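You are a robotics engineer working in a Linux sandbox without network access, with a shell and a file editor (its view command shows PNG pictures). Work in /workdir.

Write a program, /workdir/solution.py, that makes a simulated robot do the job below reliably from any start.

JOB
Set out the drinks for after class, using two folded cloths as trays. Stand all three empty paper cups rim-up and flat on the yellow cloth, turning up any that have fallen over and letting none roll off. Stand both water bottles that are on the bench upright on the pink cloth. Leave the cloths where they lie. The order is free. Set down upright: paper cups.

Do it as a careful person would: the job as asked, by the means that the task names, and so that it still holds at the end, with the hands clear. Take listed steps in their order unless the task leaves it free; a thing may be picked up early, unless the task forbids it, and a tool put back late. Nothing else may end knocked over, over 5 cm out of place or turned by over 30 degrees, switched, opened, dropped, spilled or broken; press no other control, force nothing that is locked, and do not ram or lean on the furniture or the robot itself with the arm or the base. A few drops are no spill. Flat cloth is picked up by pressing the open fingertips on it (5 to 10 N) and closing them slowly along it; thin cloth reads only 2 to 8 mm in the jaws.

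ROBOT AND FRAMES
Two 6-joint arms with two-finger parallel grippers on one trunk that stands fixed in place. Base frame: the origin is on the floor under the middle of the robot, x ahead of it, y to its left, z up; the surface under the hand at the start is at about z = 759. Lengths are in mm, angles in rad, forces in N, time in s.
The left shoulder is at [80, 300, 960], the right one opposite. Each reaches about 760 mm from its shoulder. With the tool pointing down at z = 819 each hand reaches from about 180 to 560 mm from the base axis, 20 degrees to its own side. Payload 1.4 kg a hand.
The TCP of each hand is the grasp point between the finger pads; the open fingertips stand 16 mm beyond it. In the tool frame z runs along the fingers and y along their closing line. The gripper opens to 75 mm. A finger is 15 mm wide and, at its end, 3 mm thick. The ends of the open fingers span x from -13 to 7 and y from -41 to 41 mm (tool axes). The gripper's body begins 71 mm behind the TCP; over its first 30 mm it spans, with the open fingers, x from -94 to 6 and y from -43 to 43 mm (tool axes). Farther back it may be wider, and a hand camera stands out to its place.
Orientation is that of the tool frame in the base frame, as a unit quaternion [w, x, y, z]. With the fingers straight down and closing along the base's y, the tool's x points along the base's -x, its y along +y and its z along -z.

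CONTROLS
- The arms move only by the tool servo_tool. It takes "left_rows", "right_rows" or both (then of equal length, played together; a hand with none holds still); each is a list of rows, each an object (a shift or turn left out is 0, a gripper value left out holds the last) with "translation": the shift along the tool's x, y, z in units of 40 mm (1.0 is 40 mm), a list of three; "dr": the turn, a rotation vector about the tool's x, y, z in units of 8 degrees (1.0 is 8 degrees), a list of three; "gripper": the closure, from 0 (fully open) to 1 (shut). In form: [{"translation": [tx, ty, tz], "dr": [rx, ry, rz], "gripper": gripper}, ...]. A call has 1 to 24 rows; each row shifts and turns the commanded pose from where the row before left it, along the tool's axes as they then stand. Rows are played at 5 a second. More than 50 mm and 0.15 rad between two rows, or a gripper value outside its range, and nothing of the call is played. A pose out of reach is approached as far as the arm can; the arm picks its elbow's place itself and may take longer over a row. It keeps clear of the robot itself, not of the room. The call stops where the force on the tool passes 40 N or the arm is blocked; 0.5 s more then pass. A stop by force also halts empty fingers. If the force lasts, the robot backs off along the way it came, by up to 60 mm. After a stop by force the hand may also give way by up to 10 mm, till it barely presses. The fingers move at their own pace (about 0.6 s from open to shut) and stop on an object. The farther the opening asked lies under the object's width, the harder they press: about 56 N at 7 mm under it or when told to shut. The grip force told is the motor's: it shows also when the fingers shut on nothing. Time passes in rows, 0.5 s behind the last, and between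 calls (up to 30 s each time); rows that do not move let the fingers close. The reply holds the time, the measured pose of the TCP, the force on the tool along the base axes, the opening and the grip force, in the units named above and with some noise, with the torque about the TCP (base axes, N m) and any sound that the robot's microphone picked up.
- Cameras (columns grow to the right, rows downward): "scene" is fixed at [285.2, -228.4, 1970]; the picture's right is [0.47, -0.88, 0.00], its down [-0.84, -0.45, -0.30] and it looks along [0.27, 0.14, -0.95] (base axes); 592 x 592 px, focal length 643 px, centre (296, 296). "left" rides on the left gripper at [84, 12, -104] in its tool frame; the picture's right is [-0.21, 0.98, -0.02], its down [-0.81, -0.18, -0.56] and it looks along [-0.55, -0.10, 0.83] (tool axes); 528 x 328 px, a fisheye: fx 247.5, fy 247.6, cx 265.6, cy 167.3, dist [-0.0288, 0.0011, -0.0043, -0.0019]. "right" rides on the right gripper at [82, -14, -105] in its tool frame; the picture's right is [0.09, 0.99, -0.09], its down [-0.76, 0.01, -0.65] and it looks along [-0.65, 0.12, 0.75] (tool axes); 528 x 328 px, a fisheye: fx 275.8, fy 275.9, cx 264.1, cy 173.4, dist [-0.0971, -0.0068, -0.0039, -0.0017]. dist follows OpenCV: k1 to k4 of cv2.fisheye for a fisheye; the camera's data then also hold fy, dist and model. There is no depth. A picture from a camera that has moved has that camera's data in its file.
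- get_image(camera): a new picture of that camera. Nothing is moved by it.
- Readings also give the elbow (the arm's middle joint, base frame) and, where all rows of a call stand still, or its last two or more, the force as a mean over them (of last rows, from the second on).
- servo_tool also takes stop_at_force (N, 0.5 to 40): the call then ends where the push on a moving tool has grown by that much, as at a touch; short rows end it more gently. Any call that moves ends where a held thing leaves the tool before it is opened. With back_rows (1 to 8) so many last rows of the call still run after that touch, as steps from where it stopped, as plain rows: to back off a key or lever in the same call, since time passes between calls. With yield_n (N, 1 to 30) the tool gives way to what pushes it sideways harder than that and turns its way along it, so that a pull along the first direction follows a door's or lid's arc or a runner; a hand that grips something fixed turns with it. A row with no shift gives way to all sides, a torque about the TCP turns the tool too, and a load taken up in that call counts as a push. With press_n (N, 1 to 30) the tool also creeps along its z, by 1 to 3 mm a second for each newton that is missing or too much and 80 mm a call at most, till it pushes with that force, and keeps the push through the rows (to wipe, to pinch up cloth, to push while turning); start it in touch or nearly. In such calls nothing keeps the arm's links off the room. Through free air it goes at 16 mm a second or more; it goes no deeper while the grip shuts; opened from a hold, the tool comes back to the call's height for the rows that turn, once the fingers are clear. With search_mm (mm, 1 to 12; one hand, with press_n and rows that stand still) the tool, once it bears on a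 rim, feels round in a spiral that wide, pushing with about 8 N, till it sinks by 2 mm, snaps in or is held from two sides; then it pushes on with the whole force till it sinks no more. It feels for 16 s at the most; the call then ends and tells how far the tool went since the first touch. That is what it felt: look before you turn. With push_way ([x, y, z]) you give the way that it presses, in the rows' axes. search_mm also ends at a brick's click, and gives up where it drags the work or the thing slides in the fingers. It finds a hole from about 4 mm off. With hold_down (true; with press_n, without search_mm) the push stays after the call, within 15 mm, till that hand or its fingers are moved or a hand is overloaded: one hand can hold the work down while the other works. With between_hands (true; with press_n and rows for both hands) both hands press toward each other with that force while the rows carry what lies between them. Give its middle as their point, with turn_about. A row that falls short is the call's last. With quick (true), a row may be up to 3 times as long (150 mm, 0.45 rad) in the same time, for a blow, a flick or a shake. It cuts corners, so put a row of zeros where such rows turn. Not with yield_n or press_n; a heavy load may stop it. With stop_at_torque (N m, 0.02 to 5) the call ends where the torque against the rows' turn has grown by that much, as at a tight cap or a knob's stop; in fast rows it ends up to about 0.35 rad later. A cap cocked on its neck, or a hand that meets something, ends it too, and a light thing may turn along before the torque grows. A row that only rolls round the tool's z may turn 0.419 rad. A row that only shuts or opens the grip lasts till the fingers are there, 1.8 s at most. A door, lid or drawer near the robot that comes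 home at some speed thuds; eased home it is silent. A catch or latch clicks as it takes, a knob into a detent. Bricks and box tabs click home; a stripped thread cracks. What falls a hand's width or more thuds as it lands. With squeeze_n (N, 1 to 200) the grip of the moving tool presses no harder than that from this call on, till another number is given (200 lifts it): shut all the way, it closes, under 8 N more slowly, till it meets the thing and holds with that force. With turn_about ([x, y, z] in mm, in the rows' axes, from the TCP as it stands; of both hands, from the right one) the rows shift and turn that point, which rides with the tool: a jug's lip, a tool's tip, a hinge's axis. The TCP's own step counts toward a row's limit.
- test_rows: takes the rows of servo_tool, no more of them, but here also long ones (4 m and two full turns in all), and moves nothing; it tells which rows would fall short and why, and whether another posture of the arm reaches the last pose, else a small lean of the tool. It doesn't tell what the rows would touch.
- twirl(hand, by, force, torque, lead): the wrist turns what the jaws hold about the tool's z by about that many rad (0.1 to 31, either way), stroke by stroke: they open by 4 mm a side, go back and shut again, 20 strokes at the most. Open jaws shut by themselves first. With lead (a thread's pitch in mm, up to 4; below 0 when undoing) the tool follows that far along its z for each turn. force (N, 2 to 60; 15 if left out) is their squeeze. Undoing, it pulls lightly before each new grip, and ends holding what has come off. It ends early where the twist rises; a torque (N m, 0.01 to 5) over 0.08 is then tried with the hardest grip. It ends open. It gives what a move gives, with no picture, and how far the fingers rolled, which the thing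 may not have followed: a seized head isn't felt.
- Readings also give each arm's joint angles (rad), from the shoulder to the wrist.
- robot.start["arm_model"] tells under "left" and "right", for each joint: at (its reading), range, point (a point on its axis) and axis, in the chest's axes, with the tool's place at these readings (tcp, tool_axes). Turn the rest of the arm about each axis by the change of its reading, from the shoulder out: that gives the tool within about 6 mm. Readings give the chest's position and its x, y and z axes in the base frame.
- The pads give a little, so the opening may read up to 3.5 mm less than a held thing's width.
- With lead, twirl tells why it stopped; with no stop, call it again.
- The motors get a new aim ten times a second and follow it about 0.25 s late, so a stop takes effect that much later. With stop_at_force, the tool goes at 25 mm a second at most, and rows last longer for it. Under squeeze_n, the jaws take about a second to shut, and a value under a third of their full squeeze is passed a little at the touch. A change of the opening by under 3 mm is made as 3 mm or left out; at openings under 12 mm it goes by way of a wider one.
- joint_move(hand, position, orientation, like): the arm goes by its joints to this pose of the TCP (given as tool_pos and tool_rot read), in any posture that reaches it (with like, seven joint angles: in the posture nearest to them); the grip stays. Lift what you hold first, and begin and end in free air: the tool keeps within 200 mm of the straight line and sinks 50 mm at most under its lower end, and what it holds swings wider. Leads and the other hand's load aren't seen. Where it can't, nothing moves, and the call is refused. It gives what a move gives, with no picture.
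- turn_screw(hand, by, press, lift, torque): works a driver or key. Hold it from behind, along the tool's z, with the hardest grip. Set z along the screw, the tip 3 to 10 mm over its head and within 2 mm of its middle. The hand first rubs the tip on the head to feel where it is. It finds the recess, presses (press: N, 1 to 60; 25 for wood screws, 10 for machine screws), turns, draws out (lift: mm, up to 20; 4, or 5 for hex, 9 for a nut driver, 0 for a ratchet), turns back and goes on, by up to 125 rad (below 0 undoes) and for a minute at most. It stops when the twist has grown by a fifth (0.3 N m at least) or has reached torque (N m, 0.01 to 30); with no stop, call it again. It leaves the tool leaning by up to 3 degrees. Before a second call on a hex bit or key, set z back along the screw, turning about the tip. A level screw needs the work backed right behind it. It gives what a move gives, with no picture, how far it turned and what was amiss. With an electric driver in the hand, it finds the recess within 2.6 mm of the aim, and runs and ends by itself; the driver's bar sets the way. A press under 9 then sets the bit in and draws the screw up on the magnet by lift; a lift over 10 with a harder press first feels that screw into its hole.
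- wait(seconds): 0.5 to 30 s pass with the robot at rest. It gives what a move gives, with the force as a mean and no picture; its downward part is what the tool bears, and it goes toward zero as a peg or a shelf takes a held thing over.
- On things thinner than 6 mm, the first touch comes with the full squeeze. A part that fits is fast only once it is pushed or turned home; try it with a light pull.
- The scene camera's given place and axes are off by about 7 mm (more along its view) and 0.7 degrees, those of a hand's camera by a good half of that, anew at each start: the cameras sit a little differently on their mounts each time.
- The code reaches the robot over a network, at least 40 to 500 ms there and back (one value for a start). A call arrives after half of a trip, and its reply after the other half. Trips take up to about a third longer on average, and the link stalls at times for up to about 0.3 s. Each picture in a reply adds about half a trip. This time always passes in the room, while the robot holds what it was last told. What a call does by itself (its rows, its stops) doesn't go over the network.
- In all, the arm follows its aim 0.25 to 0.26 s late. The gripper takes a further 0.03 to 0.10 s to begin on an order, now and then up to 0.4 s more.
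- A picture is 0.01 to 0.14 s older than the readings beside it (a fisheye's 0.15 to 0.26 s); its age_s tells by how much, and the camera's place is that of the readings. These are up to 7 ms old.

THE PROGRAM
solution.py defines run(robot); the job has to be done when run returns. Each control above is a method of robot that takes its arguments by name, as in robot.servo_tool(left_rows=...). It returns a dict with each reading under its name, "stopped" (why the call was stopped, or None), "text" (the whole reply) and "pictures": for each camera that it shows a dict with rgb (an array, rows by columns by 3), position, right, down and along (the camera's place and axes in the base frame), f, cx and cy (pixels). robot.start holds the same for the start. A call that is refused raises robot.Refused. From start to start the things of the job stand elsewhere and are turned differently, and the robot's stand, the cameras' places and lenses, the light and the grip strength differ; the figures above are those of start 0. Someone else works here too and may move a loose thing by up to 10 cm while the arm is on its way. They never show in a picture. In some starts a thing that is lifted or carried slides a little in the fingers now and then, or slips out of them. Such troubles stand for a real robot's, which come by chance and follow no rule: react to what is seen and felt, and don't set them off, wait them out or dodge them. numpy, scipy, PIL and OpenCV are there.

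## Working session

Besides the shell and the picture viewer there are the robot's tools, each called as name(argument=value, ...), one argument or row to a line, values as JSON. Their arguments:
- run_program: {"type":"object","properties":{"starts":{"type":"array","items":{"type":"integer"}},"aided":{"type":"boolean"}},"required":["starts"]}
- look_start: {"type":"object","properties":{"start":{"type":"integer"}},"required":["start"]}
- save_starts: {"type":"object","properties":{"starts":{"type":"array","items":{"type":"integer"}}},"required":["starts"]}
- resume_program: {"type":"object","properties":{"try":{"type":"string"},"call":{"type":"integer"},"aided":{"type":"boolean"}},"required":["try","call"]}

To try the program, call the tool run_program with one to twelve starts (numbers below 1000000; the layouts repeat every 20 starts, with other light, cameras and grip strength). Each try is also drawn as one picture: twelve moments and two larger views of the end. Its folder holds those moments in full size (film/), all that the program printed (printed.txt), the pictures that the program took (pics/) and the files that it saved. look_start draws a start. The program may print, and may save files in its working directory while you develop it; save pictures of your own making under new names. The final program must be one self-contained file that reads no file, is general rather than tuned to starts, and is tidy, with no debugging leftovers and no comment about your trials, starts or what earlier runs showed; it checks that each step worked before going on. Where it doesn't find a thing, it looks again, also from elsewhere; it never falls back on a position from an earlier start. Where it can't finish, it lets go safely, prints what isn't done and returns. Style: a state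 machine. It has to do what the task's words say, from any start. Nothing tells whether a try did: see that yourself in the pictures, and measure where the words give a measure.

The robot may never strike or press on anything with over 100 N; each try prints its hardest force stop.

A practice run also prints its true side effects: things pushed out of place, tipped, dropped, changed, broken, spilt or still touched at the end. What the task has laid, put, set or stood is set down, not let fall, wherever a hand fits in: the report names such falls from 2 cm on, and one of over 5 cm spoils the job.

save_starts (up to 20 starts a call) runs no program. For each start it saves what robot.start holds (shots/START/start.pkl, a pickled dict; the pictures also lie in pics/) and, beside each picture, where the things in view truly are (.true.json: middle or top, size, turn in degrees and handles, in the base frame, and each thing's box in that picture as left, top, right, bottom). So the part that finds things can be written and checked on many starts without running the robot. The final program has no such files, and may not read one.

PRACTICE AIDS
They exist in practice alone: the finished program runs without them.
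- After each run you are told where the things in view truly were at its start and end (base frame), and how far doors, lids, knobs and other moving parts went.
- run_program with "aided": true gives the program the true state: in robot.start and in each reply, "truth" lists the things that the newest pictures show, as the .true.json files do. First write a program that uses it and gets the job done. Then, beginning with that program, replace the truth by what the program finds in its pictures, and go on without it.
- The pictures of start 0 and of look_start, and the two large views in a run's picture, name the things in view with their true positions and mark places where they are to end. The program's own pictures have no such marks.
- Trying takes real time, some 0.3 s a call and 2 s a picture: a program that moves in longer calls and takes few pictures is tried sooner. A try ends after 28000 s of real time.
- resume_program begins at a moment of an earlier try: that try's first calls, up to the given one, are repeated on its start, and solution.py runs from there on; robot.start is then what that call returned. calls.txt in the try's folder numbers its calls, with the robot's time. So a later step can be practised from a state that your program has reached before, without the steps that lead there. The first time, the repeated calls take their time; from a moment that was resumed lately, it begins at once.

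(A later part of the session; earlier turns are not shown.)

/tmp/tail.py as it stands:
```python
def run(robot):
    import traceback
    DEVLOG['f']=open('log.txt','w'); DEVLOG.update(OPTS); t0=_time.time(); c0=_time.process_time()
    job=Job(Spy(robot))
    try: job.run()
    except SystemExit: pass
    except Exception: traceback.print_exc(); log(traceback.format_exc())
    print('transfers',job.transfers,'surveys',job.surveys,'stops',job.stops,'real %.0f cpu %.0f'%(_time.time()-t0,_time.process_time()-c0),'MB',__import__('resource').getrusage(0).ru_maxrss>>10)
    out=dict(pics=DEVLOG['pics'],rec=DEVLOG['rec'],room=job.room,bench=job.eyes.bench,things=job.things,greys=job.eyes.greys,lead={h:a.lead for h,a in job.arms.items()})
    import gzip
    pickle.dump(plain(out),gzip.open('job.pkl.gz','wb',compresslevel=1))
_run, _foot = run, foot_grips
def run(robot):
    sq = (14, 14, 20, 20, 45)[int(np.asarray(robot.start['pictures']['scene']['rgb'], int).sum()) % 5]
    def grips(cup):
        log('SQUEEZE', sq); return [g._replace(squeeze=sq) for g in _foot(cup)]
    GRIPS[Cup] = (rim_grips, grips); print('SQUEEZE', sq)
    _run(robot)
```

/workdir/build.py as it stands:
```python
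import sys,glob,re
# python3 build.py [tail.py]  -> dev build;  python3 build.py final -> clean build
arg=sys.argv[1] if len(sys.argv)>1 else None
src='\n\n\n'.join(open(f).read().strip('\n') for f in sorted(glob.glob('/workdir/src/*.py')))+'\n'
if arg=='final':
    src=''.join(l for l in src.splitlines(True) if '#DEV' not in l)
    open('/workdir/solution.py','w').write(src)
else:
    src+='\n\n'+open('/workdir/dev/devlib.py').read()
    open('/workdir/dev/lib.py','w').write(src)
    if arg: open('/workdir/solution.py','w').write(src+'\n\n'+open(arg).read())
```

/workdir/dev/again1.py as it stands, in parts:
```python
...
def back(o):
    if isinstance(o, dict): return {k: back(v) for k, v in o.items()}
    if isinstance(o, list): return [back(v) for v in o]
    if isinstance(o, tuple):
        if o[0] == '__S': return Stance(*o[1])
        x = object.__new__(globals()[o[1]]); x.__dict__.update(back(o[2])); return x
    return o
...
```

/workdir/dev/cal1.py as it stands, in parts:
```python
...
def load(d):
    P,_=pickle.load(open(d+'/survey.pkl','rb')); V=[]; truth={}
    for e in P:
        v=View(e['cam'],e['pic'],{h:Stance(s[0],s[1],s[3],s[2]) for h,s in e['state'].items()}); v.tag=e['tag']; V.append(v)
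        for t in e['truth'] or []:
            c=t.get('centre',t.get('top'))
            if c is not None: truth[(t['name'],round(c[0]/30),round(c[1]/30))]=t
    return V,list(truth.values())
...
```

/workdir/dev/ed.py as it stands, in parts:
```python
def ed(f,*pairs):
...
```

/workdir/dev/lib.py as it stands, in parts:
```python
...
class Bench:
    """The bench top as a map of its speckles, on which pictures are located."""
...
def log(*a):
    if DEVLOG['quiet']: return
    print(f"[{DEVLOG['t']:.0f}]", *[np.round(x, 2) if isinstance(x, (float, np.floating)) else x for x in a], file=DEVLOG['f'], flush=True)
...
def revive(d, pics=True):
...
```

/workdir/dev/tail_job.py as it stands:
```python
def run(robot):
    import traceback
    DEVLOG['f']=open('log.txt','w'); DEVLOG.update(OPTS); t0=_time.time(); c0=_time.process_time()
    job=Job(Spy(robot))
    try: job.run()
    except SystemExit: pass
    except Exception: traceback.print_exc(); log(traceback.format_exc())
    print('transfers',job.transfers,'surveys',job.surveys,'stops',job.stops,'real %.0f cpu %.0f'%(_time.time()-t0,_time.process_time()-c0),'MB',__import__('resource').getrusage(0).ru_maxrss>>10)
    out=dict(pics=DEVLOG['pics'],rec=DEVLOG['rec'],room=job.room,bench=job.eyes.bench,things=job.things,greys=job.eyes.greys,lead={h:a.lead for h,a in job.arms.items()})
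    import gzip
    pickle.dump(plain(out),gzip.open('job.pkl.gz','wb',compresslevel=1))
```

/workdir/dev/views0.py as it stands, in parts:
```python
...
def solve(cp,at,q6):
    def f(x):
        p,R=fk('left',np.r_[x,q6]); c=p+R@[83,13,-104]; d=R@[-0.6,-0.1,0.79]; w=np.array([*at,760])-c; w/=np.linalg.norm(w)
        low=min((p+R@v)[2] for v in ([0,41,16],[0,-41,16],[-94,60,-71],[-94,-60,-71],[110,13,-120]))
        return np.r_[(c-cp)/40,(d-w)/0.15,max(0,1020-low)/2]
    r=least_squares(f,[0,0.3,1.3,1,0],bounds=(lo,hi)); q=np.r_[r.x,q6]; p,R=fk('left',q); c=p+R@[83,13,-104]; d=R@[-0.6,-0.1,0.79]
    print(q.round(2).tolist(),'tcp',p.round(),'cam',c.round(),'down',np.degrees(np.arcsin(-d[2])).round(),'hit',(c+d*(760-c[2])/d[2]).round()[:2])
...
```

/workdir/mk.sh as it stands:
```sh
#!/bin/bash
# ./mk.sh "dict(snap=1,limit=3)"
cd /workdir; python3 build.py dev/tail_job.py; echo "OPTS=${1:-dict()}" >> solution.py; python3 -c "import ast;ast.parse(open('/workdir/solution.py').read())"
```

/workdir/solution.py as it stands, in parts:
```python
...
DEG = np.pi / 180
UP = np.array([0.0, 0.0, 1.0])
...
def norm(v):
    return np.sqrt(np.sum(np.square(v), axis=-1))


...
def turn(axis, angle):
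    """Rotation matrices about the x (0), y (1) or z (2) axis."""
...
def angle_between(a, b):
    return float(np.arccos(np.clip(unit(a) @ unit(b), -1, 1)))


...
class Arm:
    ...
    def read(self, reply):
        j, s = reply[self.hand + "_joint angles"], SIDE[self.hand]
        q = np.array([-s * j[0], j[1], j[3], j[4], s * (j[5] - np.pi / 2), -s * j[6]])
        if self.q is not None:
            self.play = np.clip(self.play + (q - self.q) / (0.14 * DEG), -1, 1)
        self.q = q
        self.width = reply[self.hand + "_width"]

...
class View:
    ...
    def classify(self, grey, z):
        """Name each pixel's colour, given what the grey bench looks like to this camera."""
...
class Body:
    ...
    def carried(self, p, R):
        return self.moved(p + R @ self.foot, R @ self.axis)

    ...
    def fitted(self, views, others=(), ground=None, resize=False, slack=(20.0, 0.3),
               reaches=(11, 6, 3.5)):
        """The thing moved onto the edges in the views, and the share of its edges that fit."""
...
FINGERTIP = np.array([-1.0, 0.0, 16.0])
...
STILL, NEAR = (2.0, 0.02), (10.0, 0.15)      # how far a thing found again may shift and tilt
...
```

```bash
cd /workdir && grep -n "def revive" -A22 -r dev/*.py | head -40; grep "locate left" runs/026_start13009/log.txt | awk '{print NR": "$0}' | sed -n '100,175p' | cut -c1-100
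```

```text
dev/devlib.py:70:def revive(d, pics=True):
dev/devlib.py-71-    import gzip
dev/devlib.py-72-    def back(o):
dev/devlib.py-73-        if isinstance(o, dict): return {k: back(v) for k, v in o.items()}
dev/devlib.py-74-        if isinstance(o, list): return [back(v) for v in o]
dev/devlib.py-75-        if isinstance(o, tuple):
dev/devlib.py-76-            if o[0] == '__S': return Stance(*o[1])
dev/devlib.py-77-            x = object.__new__(globals()[o[1]]); x.__dict__.update(back(o[2])); return x
dev/devlib.py-78-        return o
dev/devlib.py-79-    J = back(pickle.load(gzip.open(d + '/job.pkl.gz')))
dev/devlib.py-80-    if not J['pics'] and pics:
dev/devlib.py-81-        f = gzip.open(d + '/pics.pkl.gz')
dev/devlib.py-82-        while f.peek(1): J['pics'].append(back(pickle.load(f)))
dev/devlib.py-83-    for e in J['pics']:
dev/devlib.py-84-        for v in e[5]: v.classify(J['greys'][v.camera], J['room'].z)
dev/devlib.py-85-    return J
dev/devlib.py-86-def stock(job, views):
dev/devlib.py-87-    log('   STOCK', [(t.NAME[0], *np.round(t.middle).astype(int).tolist(), round(t.tilt / DEG)) for t in job.things])
dev/devlib.py-88-    if DEVLOG.get('stock'): spool((-job.surveys, 'stock', None, None, list(job.things), [slim(v) for v in views], None, None))
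dev/devlib.py-89-def final(job):
dev/devlib.py-90-    if job.room: print('END', [(t.NAME[0], round(t.tilt / DEG, 1), round(float(job.room.cloths[t.CLOTH].inset(t.foot)[0] - t.radii[0]))) for t in job.things])
--
dev/lib.py:2326:def revive(d, pics=True):
dev/lib.py-2327-    import gzip
dev/lib.py-2328-    def back(o):
dev/lib.py-2329-        if isinstance(o, dict): return {k: back(v) for k, v in o.items()}
dev/lib.py-2330-        if isinstance(o, list): return [back(v) for v in o]
dev/lib.py-2331-        if isinstance(o, tuple):
dev/lib.py-2332-            if o[0] == '__S': return Stance(*o[1])
dev/lib.py-2333-            x = object.__new__(globals()[o[1]]); x.__dict__.update(back(o[2])); return x
dev/lib.py-2334-        return o
dev/lib.py-2335-    J = back(pickle.load(gzip.open(d + '/job.pkl.gz')))
dev/lib.py-2336-    if not J['pics'] and pics:
dev/lib.py-2337-        f = gzip.open(d + '/pics.pkl.gz')
dev/lib.py-2338-        while f.peek(1): J['pics'].append(back(pickle.load(f)))
dev/lib.py-2339-    for e in J['pics']:
dev/lib.py-2340-        for v in e[5]: v.classify(J['greys'][v.camera], J['room'].z)
dev/lib.py-2341-    return J
dev/lib.py-2342-def stock(job, views):
dev/lib.py-2343-    log('   STOCK', [(t.NAME[0], *np.round(t.middle).astype(int).tolist(), round(t.tilt / DEG)) for t in job.things])
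100: [1428]    locate left 106 0.16 [-0.35 -0.22  0.02] [ 0.01  0.   -0.07]
101: [1428]    locate left 109 0.21 [-0.09 -0.12 -0.22] [-0.03 -0.02 -0.02]
102: [1428]    locate left 116 0.2 [-0.06  0.17  0.35] [ 0.04 -0.    0.07]
103: [1428]    locate left 116 0.18 [ 0.06 -0.03  0.37] [ 0.02 -0.02 -0.06]
104: [1428]    locate left 114 0.19 [-0.16 -0.   -0.09] [-0.06 -0.01  0.04]
105: [1428]    locate left 94 0.17 [-0.15  0.07 -0.01] [ 0.01  0.03 -0.03]
106: [1441]    locate left 110 0.17 [ 0.43 -0.75  0.13] [ 0.05  0.03 -0.04]
107: [1447]    locate left 41 0.22 [0.11 0.21 0.49] [-0.02  0.1   0.02]
108: [1585]    locate left 116 0.22 [ 0.2   0.32 -0.13] [-0.01  0.   -0.06]
109: [1585]    locate left 112 0.15 [ 0.53  0.32 -0.27] [-0.01  0.05 -0.  ]
110: [1585]    locate left 109 0.19 [-0.38 -0.22 -0.01] [ 0.03 -0.09  0.04]
111: [1585]    locate left 113 0.16 [ 0.01  0.13 -0.41] [-0.03 -0.   -0.  ]
112: [1585]    locate left 106 0.2 [ 0.29  0.39 -0.23] [-0.01 -0.02 -0.01]
113: [1585]    locate left 103 0.15 [-0.33 -0.14  0.19] [ 0.04 -0.02 -0.01]
114: [1585]    locate left 108 0.21 [-0.41 -0.07 -0.22] [-0.   -0.05  0.01]
115: [1585]    locate left 119 0.21 [ 0.29 -0.13  0.08] [0.02 0.02 0.06]
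116: [1585]    locate left 116 0.22 [-0.14 -0.26  0.52] [-0.03 -0.04 -0.06]
117: [1585]    locate left 115 0.18 [-0.29  0.6  -0.13] [-0.06  0.    0.04]
118: [1585]    locate left 93 0.2 [-0.31 -0.06  0.01] [-0.    0.01 -0.01]
119: [1599]    locate left 52 0.09 [-0.43  0.01 -0.6 ] [-0.08  0.13 -0.02]
120: [1605]    locate left 27 0.1 [-0.08 -0.53 -0.35] [-0.03  0.13 -0.07]
121: [1737]    locate left 111 0.24 [ 0.64  0.62 -0.16] [ 0.1  -0.11 -0.15]
122: [1737]    locate left 114 0.14 [ 0.5 -0.5 -0.2] [ 0.01  0.17 -0.06]
123: [1737]    locate left 106 0.18 [-0.08 -0.22  0.38] [ 0.05 -0.14  0.06]
124: [1737]    locate left 111 0.2 [ 0.    0.11 -0.2 ] [-0.04 -0.01  0.01]
125: [1737]    locate left 114 0.18 [ 0.68  0.53 -0.39] [-0.01  0.04  0.03]
126: [1737]    locate left 110 0.17 [-0.61 -0.25  0.24] [0.09 0.   0.01]
127: [1737]    locate left 108 0.23 [ 0.45  0.51 -0.66] [-0.02  0.04  0.1 ]
128: [1737]    locate left 115 0.24 [-0.58 -0.8   0.62] [ 0.01 -0.02 -0.1 ]
129: [1737]    locate left 115 0.21 [-0.11  0.04  0.33] [-0.03 -0.06 -0.06]
130: [1737]    locate left 116 0.21 [-0.39  0.28 -0.15] [-0.05 -0.03  0.04]
131: [1867]    locate left 112 0.23 [ 0.2   0.24 -0.23] [ 0.01  0.06 -0.06]
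132: [1994]    locate left 111 0.2 [-0.04 -0.07  0.27] [ 0.02  0.01 -0.  ]
133: [1994]    locate left 113 0.16 [0.9  0.13 0.1 ] [-0.02  0.14 -0.03]
134: [1994]    locate left 109 4.09 [  1.07 -11.74  -0.07] [ 1.   -0.01  0.57]
135: [1994]    locate left 113 0.9 [1.99 2.88 1.88] [-0.15  0.13 -0.21]
136: [1994]    locate left 112 0.47 [3.63 0.34 1.23] [ 0.15  0.33 -0.29]
137: [1994]    locate left 105 0.75 [0.26 1.89 0.97] [ 0.18  0.05 -0.4 ]
138: [1994]    locate left 104 1.58 [5.06 3.74 2.64] [-0.36 -0.   -0.33]
139: [1994]    locate left 24 16.11 [-3.51 -0.82  7.55] [ 0.01 -1.58 -0.41]
140: [1994]    locate left 110 1.77 [-33.42  -0.56  -6.31] [-0.08 -4.5  -0.23]
141: [2123]    locate left 111 0.97 [-2.93  6.48 -2.06] [-0.28 -0.94 -0.4 ]
142: [2123]    locate left 112 1.48 [  8.88 -17.01  -0.26] [1.1  2.09 0.14]
143: [2123]    locate left 56 1.67 [38.76  8.32 21.84] [-0.88  5.66 -1.34]
144: [2123]    locate left 36 1.69 [-3.1   4.43 -8.52] [-1.2   0.33 -0.75]
145: [2123]    locate left 91 1.52 [-19.42   1.44 -15.71] [-0.83 -0.88  0.4 ]
146: [2123]    locate left 42 19.75 [-32.63  -7.65  21.83] [ 0.68 -1.13  0.78]
147: [2378]    locate left 114 1.45 [-5.29  2.11 -3.74] [-0.34 -0.4  -0.33]
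148: [2378]    locate left 112 0.32 [ 3.45 -9.2  -2.2 ] [ 0.33  1.41 -0.24]
149: [2378]    locate left 104 0.79 [ 6.09 -1.9   5.72] [ 0.14  0.25 -0.55]
150: [2378]    locate left 26 2.11 [17.02 79.7  17.99] [-7.96  0.85  0.68]
151: [2378]    locate left 19 2.83 [28.84 66.7   7.12] [-4.81  2.5  -1.14]
152: [2633]    locate left 100 1.2 [ -0.34  -2.76 -12.05] [ 3.66 -0.27 -0.08]
153: [2761]    locate left 89 0.98 [-1.42 -2.89 -2.2 ] [ 0.73  0.87 -2.12]
154: [2761]    locate left 78 1.87 [ 2.68 25.38 -0.49] [-2.72  1.11 -2.09]
155: [2761]    locate left 106 2.21 [ -6.45  -0.89 -13.54] [-0.79 -0.47 -0.19]
156: [2761]    locate left 9 4.06 [-132.33  -30.87  -23.1 ] [  0.97 -10.27   5.38]
157: [2761]    locate left 63 2.87 [-21.06  11.93 -13.64] [-1.93 -1.24  0.46]
158: [2761]    locate left 76 2.7 [-19.58  15.5  -25.68] [-2.54 -1.55 -0.09]
159: [2761]    locate left 18 2.05 [-48.71 -39.53 -36.65] [ 2.49 -6.16  2.23]
160: [2890]    locate left 35 3.08 [ 54.16 -20.01  38.94] [ 3.02  8.65 -0.61]
161: [2890]    locate left 90 2.62 [-21.09  13.06 -19.5 ] [-2.07 -2.21 -0.96]
162: [3017]    locate left 111 1.39 [12.36  1.71 11.84] [ 0.25  2.85 -0.9 ]
163: [3017]    locate left 110 1.42 [-3.47 -4.69 -7.95] [-0.2   0.14 -0.4 ]
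164: [3145]    locate left 34 5.33 [-137.66   67.7  -119.19] [ -7.87 -19.6   -3.29]
165: [3145]    locate left 89 1.84 [-10.81  -4.99 -16.38] [-0.37 -1.14  0.07]
166: [3145]    locate left 106 1.8 [  7.72 -13.27  -6.95] [ 0.36  1.86 -0.27]
167: [3145]    locate left 108 1.17 [11.26 -3.23 -0.93] [ 0.5   1.97 -0.91]
```

```bash
cd /workdir && cat > dev/kal1.py <<'E'
import sys, glob
sys.path.insert(0, 'dev')
from lib import *
for d in sorted(glob.glob('runs/' + sys.argv[1])):
    try: J = revive(d, pics=False)
    except Exception as e: print(d, e); continue
    M = J['room'].models
    print(d, [(h, '%.1e' % (abs(m.doubt - m.doubt.T).max() / abs(m.doubt).max()), '%.1e' % np.linalg.eigvalsh((m.doubt + m.doubt.T) / 2).min()) for h, m in M.items()])
E
python3 dev/kal1.py '026*'
```

```text
runs/026_start10002 [('left', '2.7e-09', '5.4e-05'), ('right', '9.9e-09', '6.2e-05')]
runs/026_start13009 [('left', '2.0e+00', '-1.5e+00'), ('right', '2.0e+00', '-1.3e-02')]
runs/026_start22003 [('left', '7.2e-05', '4.7e-05'), ('right', '3.0e-04', '4.1e-05')]
runs/026_start2416 [('left', '4.7e-10', '6.7e-05'), ('right', '5.1e-11', '5.0e-05')]
runs/026_start305 [('left', '1.6e-05', '4.8e-05'), ('right', '6.6e-05', '4.2e-05')]
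runs/026_start418 [('left', '3.2e-07', '4.0e-05'), ('right', '1.8e-08', '4.7e-05')]
runs/026_start4412 [('left', '4.0e-08', '5.8e-05'), ('right', '1.1e-08', '6.6e-05')]
runs/026_start9405 [('left', '4.9e-09', '4.4e-05'), ('right', '8.5e-10', '5.7e-05')]
```

```bash
cd /workdir && cat dev/ed.py && cmp solution.py final_024.py && echo same && sed -n 165,174p src/40_bench.py && grep -n "def jaws" -A22 src/20_arm.py && cat dev/foot1.py && python3 dev/foot1.py '02[01]*' | cut -c1-200
```

```text
def ed(f,*pairs):
    import glob
    f=glob.glob('/workdir/src/%s*'%f)[0] if f[0].isdigit() else f
    s=open(f).read()
    for a,b in zip(pairs[::2],pairs[1::2]):
        if isinstance(a,tuple):
            i=s.index(a[0]); j=s.index(a[1],i+1) if a[1] else len(s); s=s[:i]+b+s[j:]
        else:
            assert s.count(a)==1,(s.count(a),a); s=s.replace(a,b)
    open(f,'w').write(s)
same
        if np.median(norm(miss)) > 1.2:
            view.p, view.R = expected
            return False
        if model:
            cross = model.doubt @ slopes.T
            model.state = model.state + cross @ np.linalg.solve(doubt, twist)
            model.doubt -= cross @ np.linalg.solve(doubt + np.linalg.inv(J.T @ J), cross.T)
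        return True

    def draw(self, views):
164:    def jaws(self, opening, squeeze=200):
165-        self.send(np.tile(self.aim, (6, 1)), opening, squeeze_n=squeeze)
import sys,glob,re
for d in sum([sorted(glob.glob('/workdir/runs/'+a)) for a in sys.argv[1:]],[]):
    t=open(d+'/log.txt').read(); sq=re.findall(r'SQUEEZE (\d+)',t)
    for part in t.split('TRANSFER')[1:]:
        head=part.split('\n')[0]
        if ' foot ' not in head: continue
        w=re.findall(r'closed ([\d.]+)',part); out=[]
        for s in re.split(r'== ',part)[1:]:
            m=re.search(r'again cup \[(.*?)\] ([\d.]+) tilt ([\d.]+) low (\S+) share (\S+) (\S+)',s)
            if m and s.startswith(('lift','carry','let_go')):
                sh=sum(float(x)**2 for x in m[1].split())**.5
                out.append('%s %.0f°/%.0fmm/%s'%(s[:2],float(m[2]),sh,m[6]))
        print(d[-12:].split('/')[-1],sq,'cost',head.split()[-1],'z',head.split('z in thing')[1].split(']')[0].replace('  ',' '),'w',w,*out,'LOST' if 'NOTE lost' in part else '')
20_start2416 [] cost 0.5 z  [0.85 0.  0.53 w ['54.3'] li 7°/4mm/0.53 ca 2°/5mm/0.4 le 2°/6mm/0.68 
020_start418 [] cost 2.4 z  [0.74 0.  0.67 w ['55.4'] li 1°/6mm/0.72 ca 17°/21mm/0.71 le 5°/21mm/0.77 
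020_start418 [] cost 0.5 z  [-0.85 0.  -0.53 w ['57.3'] li 1°/4mm/0.53 ca 4°/5mm/0.62 le 2°/8mm/0.88 
20_start4412 [] cost 0.5 z  [0.74 0.  0.67 w ['51.7'] li 1°/6mm/0.65 ca 2°/4mm/0.66 le 1°/3mm/0.74 
20_start4412 [] cost 0.5 z  [0.74 0.  0.67 w ['52.4'] li 4°/3mm/0.61 ca 2°/2mm/0.5 le 2°/4mm/0.7 
20_start7408 [] cost 0.5 z  [0.74 0.  0.67 w ['54.4'] li 1°/3mm/0.55 ca 3°/5mm/0.59 le 0°/3mm/0.75 
20_start8402 [] cost 0.5 z  [0.93 0.  0.37 w ['54.9'] li 2°/4mm/0.63 ca 3°/2mm/0.55 le 1°/6mm/0.91 
20_start8402 [] cost 0.5 z  [0.85 0.  0.53 w ['53.7'] li 1°/5mm/0.62 ca 1°/5mm/0.55 le 1°/6mm/0.83 
20_start9405 [] cost 0.5 z  [0.74 0.  0.67 w ['54.1'] li 16°/12mm/0.65 ca 41°/29mm/0.61 le 2°/16mm/0.77 
021_start563 [] cost 0.5 z  [0.74 0.  0.67 w ['61.8'] li 1°/3mm/0.69 ca 1°/3mm/0.57 le 1°/4mm/0.81 
021_start584 [] cost 0.5 z  [-0.97 0.  0.22 w ['61.7'] li 3°/2mm/0.69 ca 1°/2mm/0.56 le 2°/5mm/0.82 
021_start695 [] cost 0.5 z  [0.98 0.  0.21 w ['53.2'] li 2°/2mm/0.55 ca 2°/2mm/0.66 le 1°/3mm/0.83 
```

```bash
cd /workdir
grep -n "FINGERTIP" src/*.py | head; grep -E "closed" runs/026_start*/log.txt | awk '$3>20' | cut -c1-120 | head -40; grep -n "grip_force" runs/026_start305/calls.txt | head -3; head -c 600 runs/026_start305/calls.txt
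```

```text
src/70_plan.py:13:FINGERTIP = np.array([-1.0, 0.0, 16.0])
src/70_plan.py:49:        grips.append(Grip("foot", tip - R @ FINGERTIP, R, -45 * R @ POINTING,
runs/026_start10002/log.txt:[170] closed 30.1 [ 1.05 -1.6   0.11]
runs/026_start10002/log.txt:[240] closed 53.2 [-0.27 -1.76 -3.41]
runs/026_start10002/log.txt:[382] closed 30.3 [0.82 0.86 0.55]
runs/026_start10002/log.txt:[513] closed 53.9 [2.89 1.28 1.76]
runs/026_start13009/log.txt:[328] closed 30.4 [-0.81  0.9  -1.8 ]
runs/026_start13009/log.txt:[406] closed 36.0 [-0.08 -0.34 -1.27]
runs/026_start13009/log.txt:[1223] closed 30.1 [-0.19 -0.12 -3.  ]
runs/026_start22003/log.txt:[179] closed 30.4 [ 0.95  1.21 -1.45]
runs/026_start22003/log.txt:[258] closed 30.2 [ 0.5   0.01 -0.34]
runs/026_start22003/log.txt:[333] closed 40.4 [ 0.71  0.06 -1.11]
runs/026_start2416/log.txt:[161] closed 30.1 [-0.3  -1.14 -0.77]
runs/026_start2416/log.txt:[283] closed 30.4 [ 0.93 -0.55  1.09]
runs/026_start2416/log.txt:[353] closed 54.1 [ 1.88 -2.26 -2.2 ]
runs/026_start305/log.txt:[174] closed 30.2 [ 2.21 -0.43  2.38]
runs/026_start305/log.txt:[244] closed 30.2 [ 1.01 -0.27  0.38]
runs/026_start305/log.txt:[380] closed 30.0 [-0.19  0.06 -2.81]
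runs/026_start305/log.txt:[508] closed 47.6 [0.11 1.04 0.32]
runs/026_start418/log.txt:[168] closed 30.4 [ 0.27  0.51 -2.34]
runs/026_start418/log.txt:[241] closed 49.9 [ 0.93 -0.    1.38]
runs/026_start418/log.txt:[420] closed 51.9 [ 0.49 -0.21  3.47]
runs/026_start418/log.txt:[643] closed 30.4 [-0.34  1.13  0.04]
runs/026_start4412/log.txt:[222] closed 30.0 [ 0.42 -0.04  0.27]
runs/026_start4412/log.txt:[280] closed 30.4 [0.61 0.3  0.1 ]
runs/026_start4412/log.txt:[344] closed 30.0 [ 1.41 -0.46  1.41]
runs/026_start4412/log.txt:[408] closed 51.7 [3.84 2.25 2.56]
runs/026_start4412/log.txt:[529] closed 51.1 [ 0.84  0.61 -0.59]
runs/026_start9405/log.txt:[156] closed 30.4 [0.19 0.17 1.57]
runs/026_start9405/log.txt:[215] closed 29.9 [-1.18 -1.33 -4.16]
runs/026_start9405/log.txt:[332] closed 30.4 [2.09 0.63 2.03]
runs/026_start9405/log.txt:[444] closed 51.7 [-0.49  0.91 -0.01]
1 3.7 s servo_tool
2 4.7 s joint_move
3 8.5 s servo_tool
4 9.5 s joint_move
5 10.7 s wait
6 11.0 s get_image
7 14.2 s servo_tool
8 15.4 s wait
9 15.7 s get_image
10 20.2 s servo_tool
11 21.5 s wait
12 21.8 s get_image
13 24.9 s servo_tool
14 26.2 s wait
15 26.4 s get_image
16 29.6 s servo_tool
17 30.8 s wait
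18 31.1 s get_image
19 34.4 s servo_tool
20 35.7 s wait
21 36.0 s get_image
22 38.9 s servo_tool
23 40.2 s wait
24 40.4 s get_image
25 45.9 s servo_tool
26 47.1 s wait
27 47.4 s get_image
28 51.5 s servo_tool
29 52.8 s wait
30 53.1 s get_image
31 56.2 s servo_tool
32 57.5 s wait
33 57.7 s 
```

```bash
cd /workdir && python3 - <<'E'
import sys; sys.path.insert(0,'dev')
from ed import ed
ed('40', """            model.doubt -= cross @ np.linalg.solve(doubt + np.linalg.inv(J.T @ J), cross.T)
""", """            model.doubt -= cross @ np.linalg.solve(doubt + np.linalg.inv(J.T @ J), cross.T)
            model.doubt = (model.doubt + model.doubt.T) / 2
""")
ed('70', "JAW_MAX, 1.6, 8, np.pi, cost))", "JAW_MAX, 1.6, 10, np.pi, cost))")
E
cat dev/held2.py; grep -n "def keep" -A14 dev/devlib.py
```

```text
import sys,glob; sys.path.insert(0,'/workdir/dev')
from again1 import *
rows=[]
def raw(d):
    f=gzip.open(d+'/pics.pkl.gz')
    while f.peek(1):
        e=pickle.load(f)
        if e[1] in('lift','carry'): yield back(e)
for d in sum([sorted(glob.glob('/workdir/runs/'+a)) for a in sys.argv[2:]],[]):
    J=revive(d,False)
    for (n,state,thing,seen,things,views,truth,(p,R)) in raw(d):
        if not truth: continue
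        for v in views: v.classify(J['greys'][v.camera], J['room'].z)
        if state=='carry': thing=held.carried(p,R)
        else: held=thing.carried(-R.T@p,R.T)
        a=thing.fitted(views,things,slack=(2,.02),reaches=(4,3.5))
        b=thing.fitted(views,things,slack=(4,.02),reaches=(6,3.5))
        slid=[held.carried(p - sunk * UP, R @ turn(1, step * (6 + abs(step) / 2) * DEG)) for sunk in (0, 7) for step in range(-9, 10)]
        rough,_=max((g.fitted(views,things,slack=NEAR) for g in slid),key=lambda fit: fit[1] - 0.1 * angle_between(fit[0].axis, thing.axis))
        c=rough.fitted(views,things,slack=NEAR,reaches=(6,3.5))
        new=c[0] if c[1]>b[1]+.15+.1*angle_between(c[0].axis,thing.axis) else b[0]
        held=new.carried(-R.T@p,R.T)
        T=[x for x in truth if x['name'].endswith(thing.NAME)]; L=[x for x in truth if x['name']=='lid']
        if not T: continue
        x=min(T,key=lambda x:norm(thing.middle-x['centre']))
        if norm(thing.middle-x['centre'])>80: continue
        L=[l for l in L if abs(norm(np.subtract(l['centre'],x['centre']))-103.5)<6 and thing.NAME=='bottle']
        V=[(thing,0),(seen,0),a,b,c]
        ang=[angle_between(o.axis,np.subtract(L[0]['centre'],x['centre']))/DEG if L else abs(o.tilt/DEG-x['tilt']) for o,_ in V]
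        rows.append((d.split('/')[-1],n,state,thing.NAME,np.array([o.middle-x['centre'] for o,_ in V]),np.array([s for _,s in V]),np.array(ang),angle_between(c[0].axis,thing.axis)))
    pickle.dump(rows,open(sys.argv[1],'wb'))
21:def keep(job, thing, seen, views):
22-    if len(views) > 4 or DEVLOG['f'] is None: return
23-    T = truths(thing.NAME)
24-    if T:
25-        t = min(T, key=lambda t: norm(seen.middle - t['centre']))
26-        if norm(seen.middle - t['centre']) < 70: log('      vs truth', seen.middle - t['centre'], 'tilt', t['tilt'], t['foot_top_z'], t['centre'])
27-    if DEVLOG['state'] == 'reach' and norm(thing.middle - job.transfer.thing.middle) > 25: return
28-    if DEVLOG.get('last') is views: return
29-    DEVLOG['last'] = views
30-    n = DEVLOG['n'] = DEVLOG.get('n', 0) + 1
31-    tiles = []
32-    views = views[::-1]
33-    for v in views:
34-        im = cv2.resize(v.rgb[..., ::-1], None, fx=2, fy=2)
35-        for b, c in ((thing, (0, 0, 255)), (seen, (0, 255, 0))):
```

```bash
cd /workdir && ./mk.sh "dict(snap=0,limit=18,stock=1)" >/dev/null; cp final_024.py solution.py; cat > dev/held3.py <<'E'
import sys,glob; sys.path.insert(0,'/workdir/dev')
from again1 import *
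def raw(d):
    f=gzip.open(d+'/pics.pkl.gz')
    while f.peek(1):
        e=pickle.load(f)
        if e[1] in('lift','carry','recover'): yield back(e)
for d in sum([sorted(glob.glob('/workdir/runs/'+a)) for a in sys.argv[1:]],[]):
    if ' foot ' not in open(d+'/log.txt').read(): continue
    J=revive(d,False)
    for (n,state,thing,seen,things,views,truth,(p,R)) in raw(d):
        if thing.NAME!='cup' or norm(p+R@FINGERTIP-thing.foot)>28: continue
        for v in views: v.classify(J['greys'][v.camera], J['room'].z)
        held=thing.carried(-R.T@p,R.T)
        T=[x for x in truth or [] if x['name'].endswith('cup')]
        x=min(T,key=lambda x:norm(thing.middle-x['centre'])) if T else None
        out=[]
        a=thing.fitted(views,things,slack=NEAR)
        for hinge in (np.zeros(3),FINGERTIP):
            turns=[R @ turn(1, step * (6 + abs(step) / 2) * DEG) for step in range(-9,10)]
            slid=[held.carried(p - sunk * UP + (R-Q)@hinge, Q) for sunk in (0, 7) for Q in turns]
            rough,_=max((g.fitted(views,things,slack=NEAR) for g in slid),key=lambda fit: fit[1] - 0.1 * angle_between(fit[0].axis, thing.axis))
            c=rough.fitted(views,things,slack=NEAR,reaches=(6,3.5))
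            r=c if a[1]<.72 and c[1]>a[1]+.06+.1*angle_between(rough.axis,thing.axis) else a
            out.append('%3.0f° s%.2f e%3.0f t%3.0f'%(angle_between(r[0].axis,thing.axis)/DEG,r[1],norm(r[0].middle-x['centre']) if x else -1,abs(r[0].tilt/DEG-x['tilt']) if x else -1))
        print(d.split('/')[-1],n,state,'|',' | '.join(out),flush=True)
E
timeout 560 python3 dev/held3.py '020*' '021*' 026_start10002 026_start9405 026_start4412 026_start418
```

```text
020_start2416 21 lift |   7° s0.53 e  5 t  1 |   8° s0.46 e  5 t  8
020_start2416 22 carry |   2° s0.40 e  6 t  1 |   2° s0.40 e  6 t  1
020_start418 9 lift |   1° s0.72 e  1 t  1 |   1° s0.72 e  1 t  1
020_start418 10 carry |  17° s0.71 e  2 t  2 |  10° s0.69 e  7 t  4
020_start418 35 lift |   1° s0.53 e  3 t  1 |   1° s0.53 e  3 t  1
020_start418 36 carry |   4° s0.62 e  3 t  4 |   4° s0.62 e  3 t  4
020_start4412 15 lift |   1° s0.65 e  5 t  1 |   1° s0.65 e  5 t  1
020_start4412 16 carry |   2° s0.66 e -1 t -1 |   2° s0.65 e -1 t -1
020_start4412 39 lift |   4° s0.61 e -1 t -1 |   4° s0.61 e -1 t -1
020_start4412 40 carry |   2° s0.50 e -1 t -1 |   2° s0.50 e -1 t -1
020_start7408 21 lift |   1° s0.55 e  4 t  1 |   1° s0.55 e  4 t  1
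020_start7408 22 carry |   3° s0.59 e  2 t  2 |   3° s0.59 e  2 t  2
020_start8402 9 lift |   2° s0.63 e  3 t  1 |   2° s0.63 e  3 t  1
020_start8402 10 carry |   3° s0.55 e  2 t  1 |   3° s0.55 e  2 t  1
020_start8402 33 lift |   1° s0.62 e  6 t  1 |   1° s0.62 e  6 t  1
020_start8402 34 carry |   1° s0.55 e  4 t  1 |   1° s0.55 e  4 t  1
020_start9405 34 lift |  16° s0.65 e  4 t  2 |  16° s0.61 e  3 t  1
020_start9405 35 carry |  41° s0.61 e  2 t  0 |  41° s0.62 e  2 t  0
021_start563 9 lift |   1° s0.69 e  2 t  1 |   1° s0.69 e  2 t  1
021_start563 10 carry |   1° s0.57 e  2 t  0 |   1° s0.57 e  2 t  0
021_start584 21 lift |   3° s0.69 e  5 t  2 |   3° s0.69 e  5 t  2
021_start584 22 carry |   1° s0.56 e  4 t  0 |   1° s0.56 e  4 t  0
021_start695 9 lift |   2° s0.55 e  5 t  1 |   2° s0.55 e  5 t  1
021_start695 10 carry |   2° s0.66 e  3 t  0 |   2° s0.66 e  3 t  0
026_start10002 9 lift |   3° s0.55 e  4 t  2 |   3° s0.55 e  4 t  2
026_start10002 10 carry |   4° s0.52 e  2 t  4 |   4° s0.52 e  2 t  4
026_start10002 34 lift |   2° s0.61 e  5 t  1 |   2° s0.61 e  5 t  1
026_start10002 35 carry |   2° s0.58 e  4 t  2 |   2° s0.58 e  4 t  2
026_start9405 33 lift |   1° s0.56 e  4 t  0 |   1° s0.56 e  4 t  0
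026_start9405 34 carry |   1° s0.47 e  4 t  2 |   1° s0.47 e  4 t  2
026_start4412 27 lift |   2° s0.70 e  2 t  1 |   2° s0.70 e  2 t  1
026_start4412 28 carry |   2° s0.61 e  3 t  1 |   2° s0.61 e  3 t  1
026_start4412 39 lift |   8° s0.50 e -1 t -1 |   8° s0.50 e -1 t -1
026_start4412 40 carry |  13° s0.55 e -1 t -1 |   5° s0.46 e -1 t -1
026_start418 9 lift |   3° s0.65 e  4 t  2 |   3° s0.65 e  4 t  2
026_start418 10 recover |  25° s0.42 e  9 t 32 |  26° s0.30 e  9 t 33
026_start418 12 lift |   0° s0.48 e  9 t  0 |   0° s0.48 e  9 t  0
026_start418 13 carry |  17° s0.57 e  9 t  0 |  17° s0.56 e  9 t  0
```

```bash
cd /workdir && python3 build.py final && diff final_024.py solution.py; grep -c "DEV" solution.py; python3 -c "import solution" && cp solution.py final_027.py
```

```text
775a776
>             model.doubt = (model.doubt + model.doubt.T) / 2
1372c1373
<                           JAW_MAX, 2 * cup.radii[0], JAW_MAX, 1.6, 8, np.pi, cost))
---
>                           JAW_MAX, 2 * cup.radii[0], JAW_MAX, 1.6, 10, np.pi, cost))
0
```

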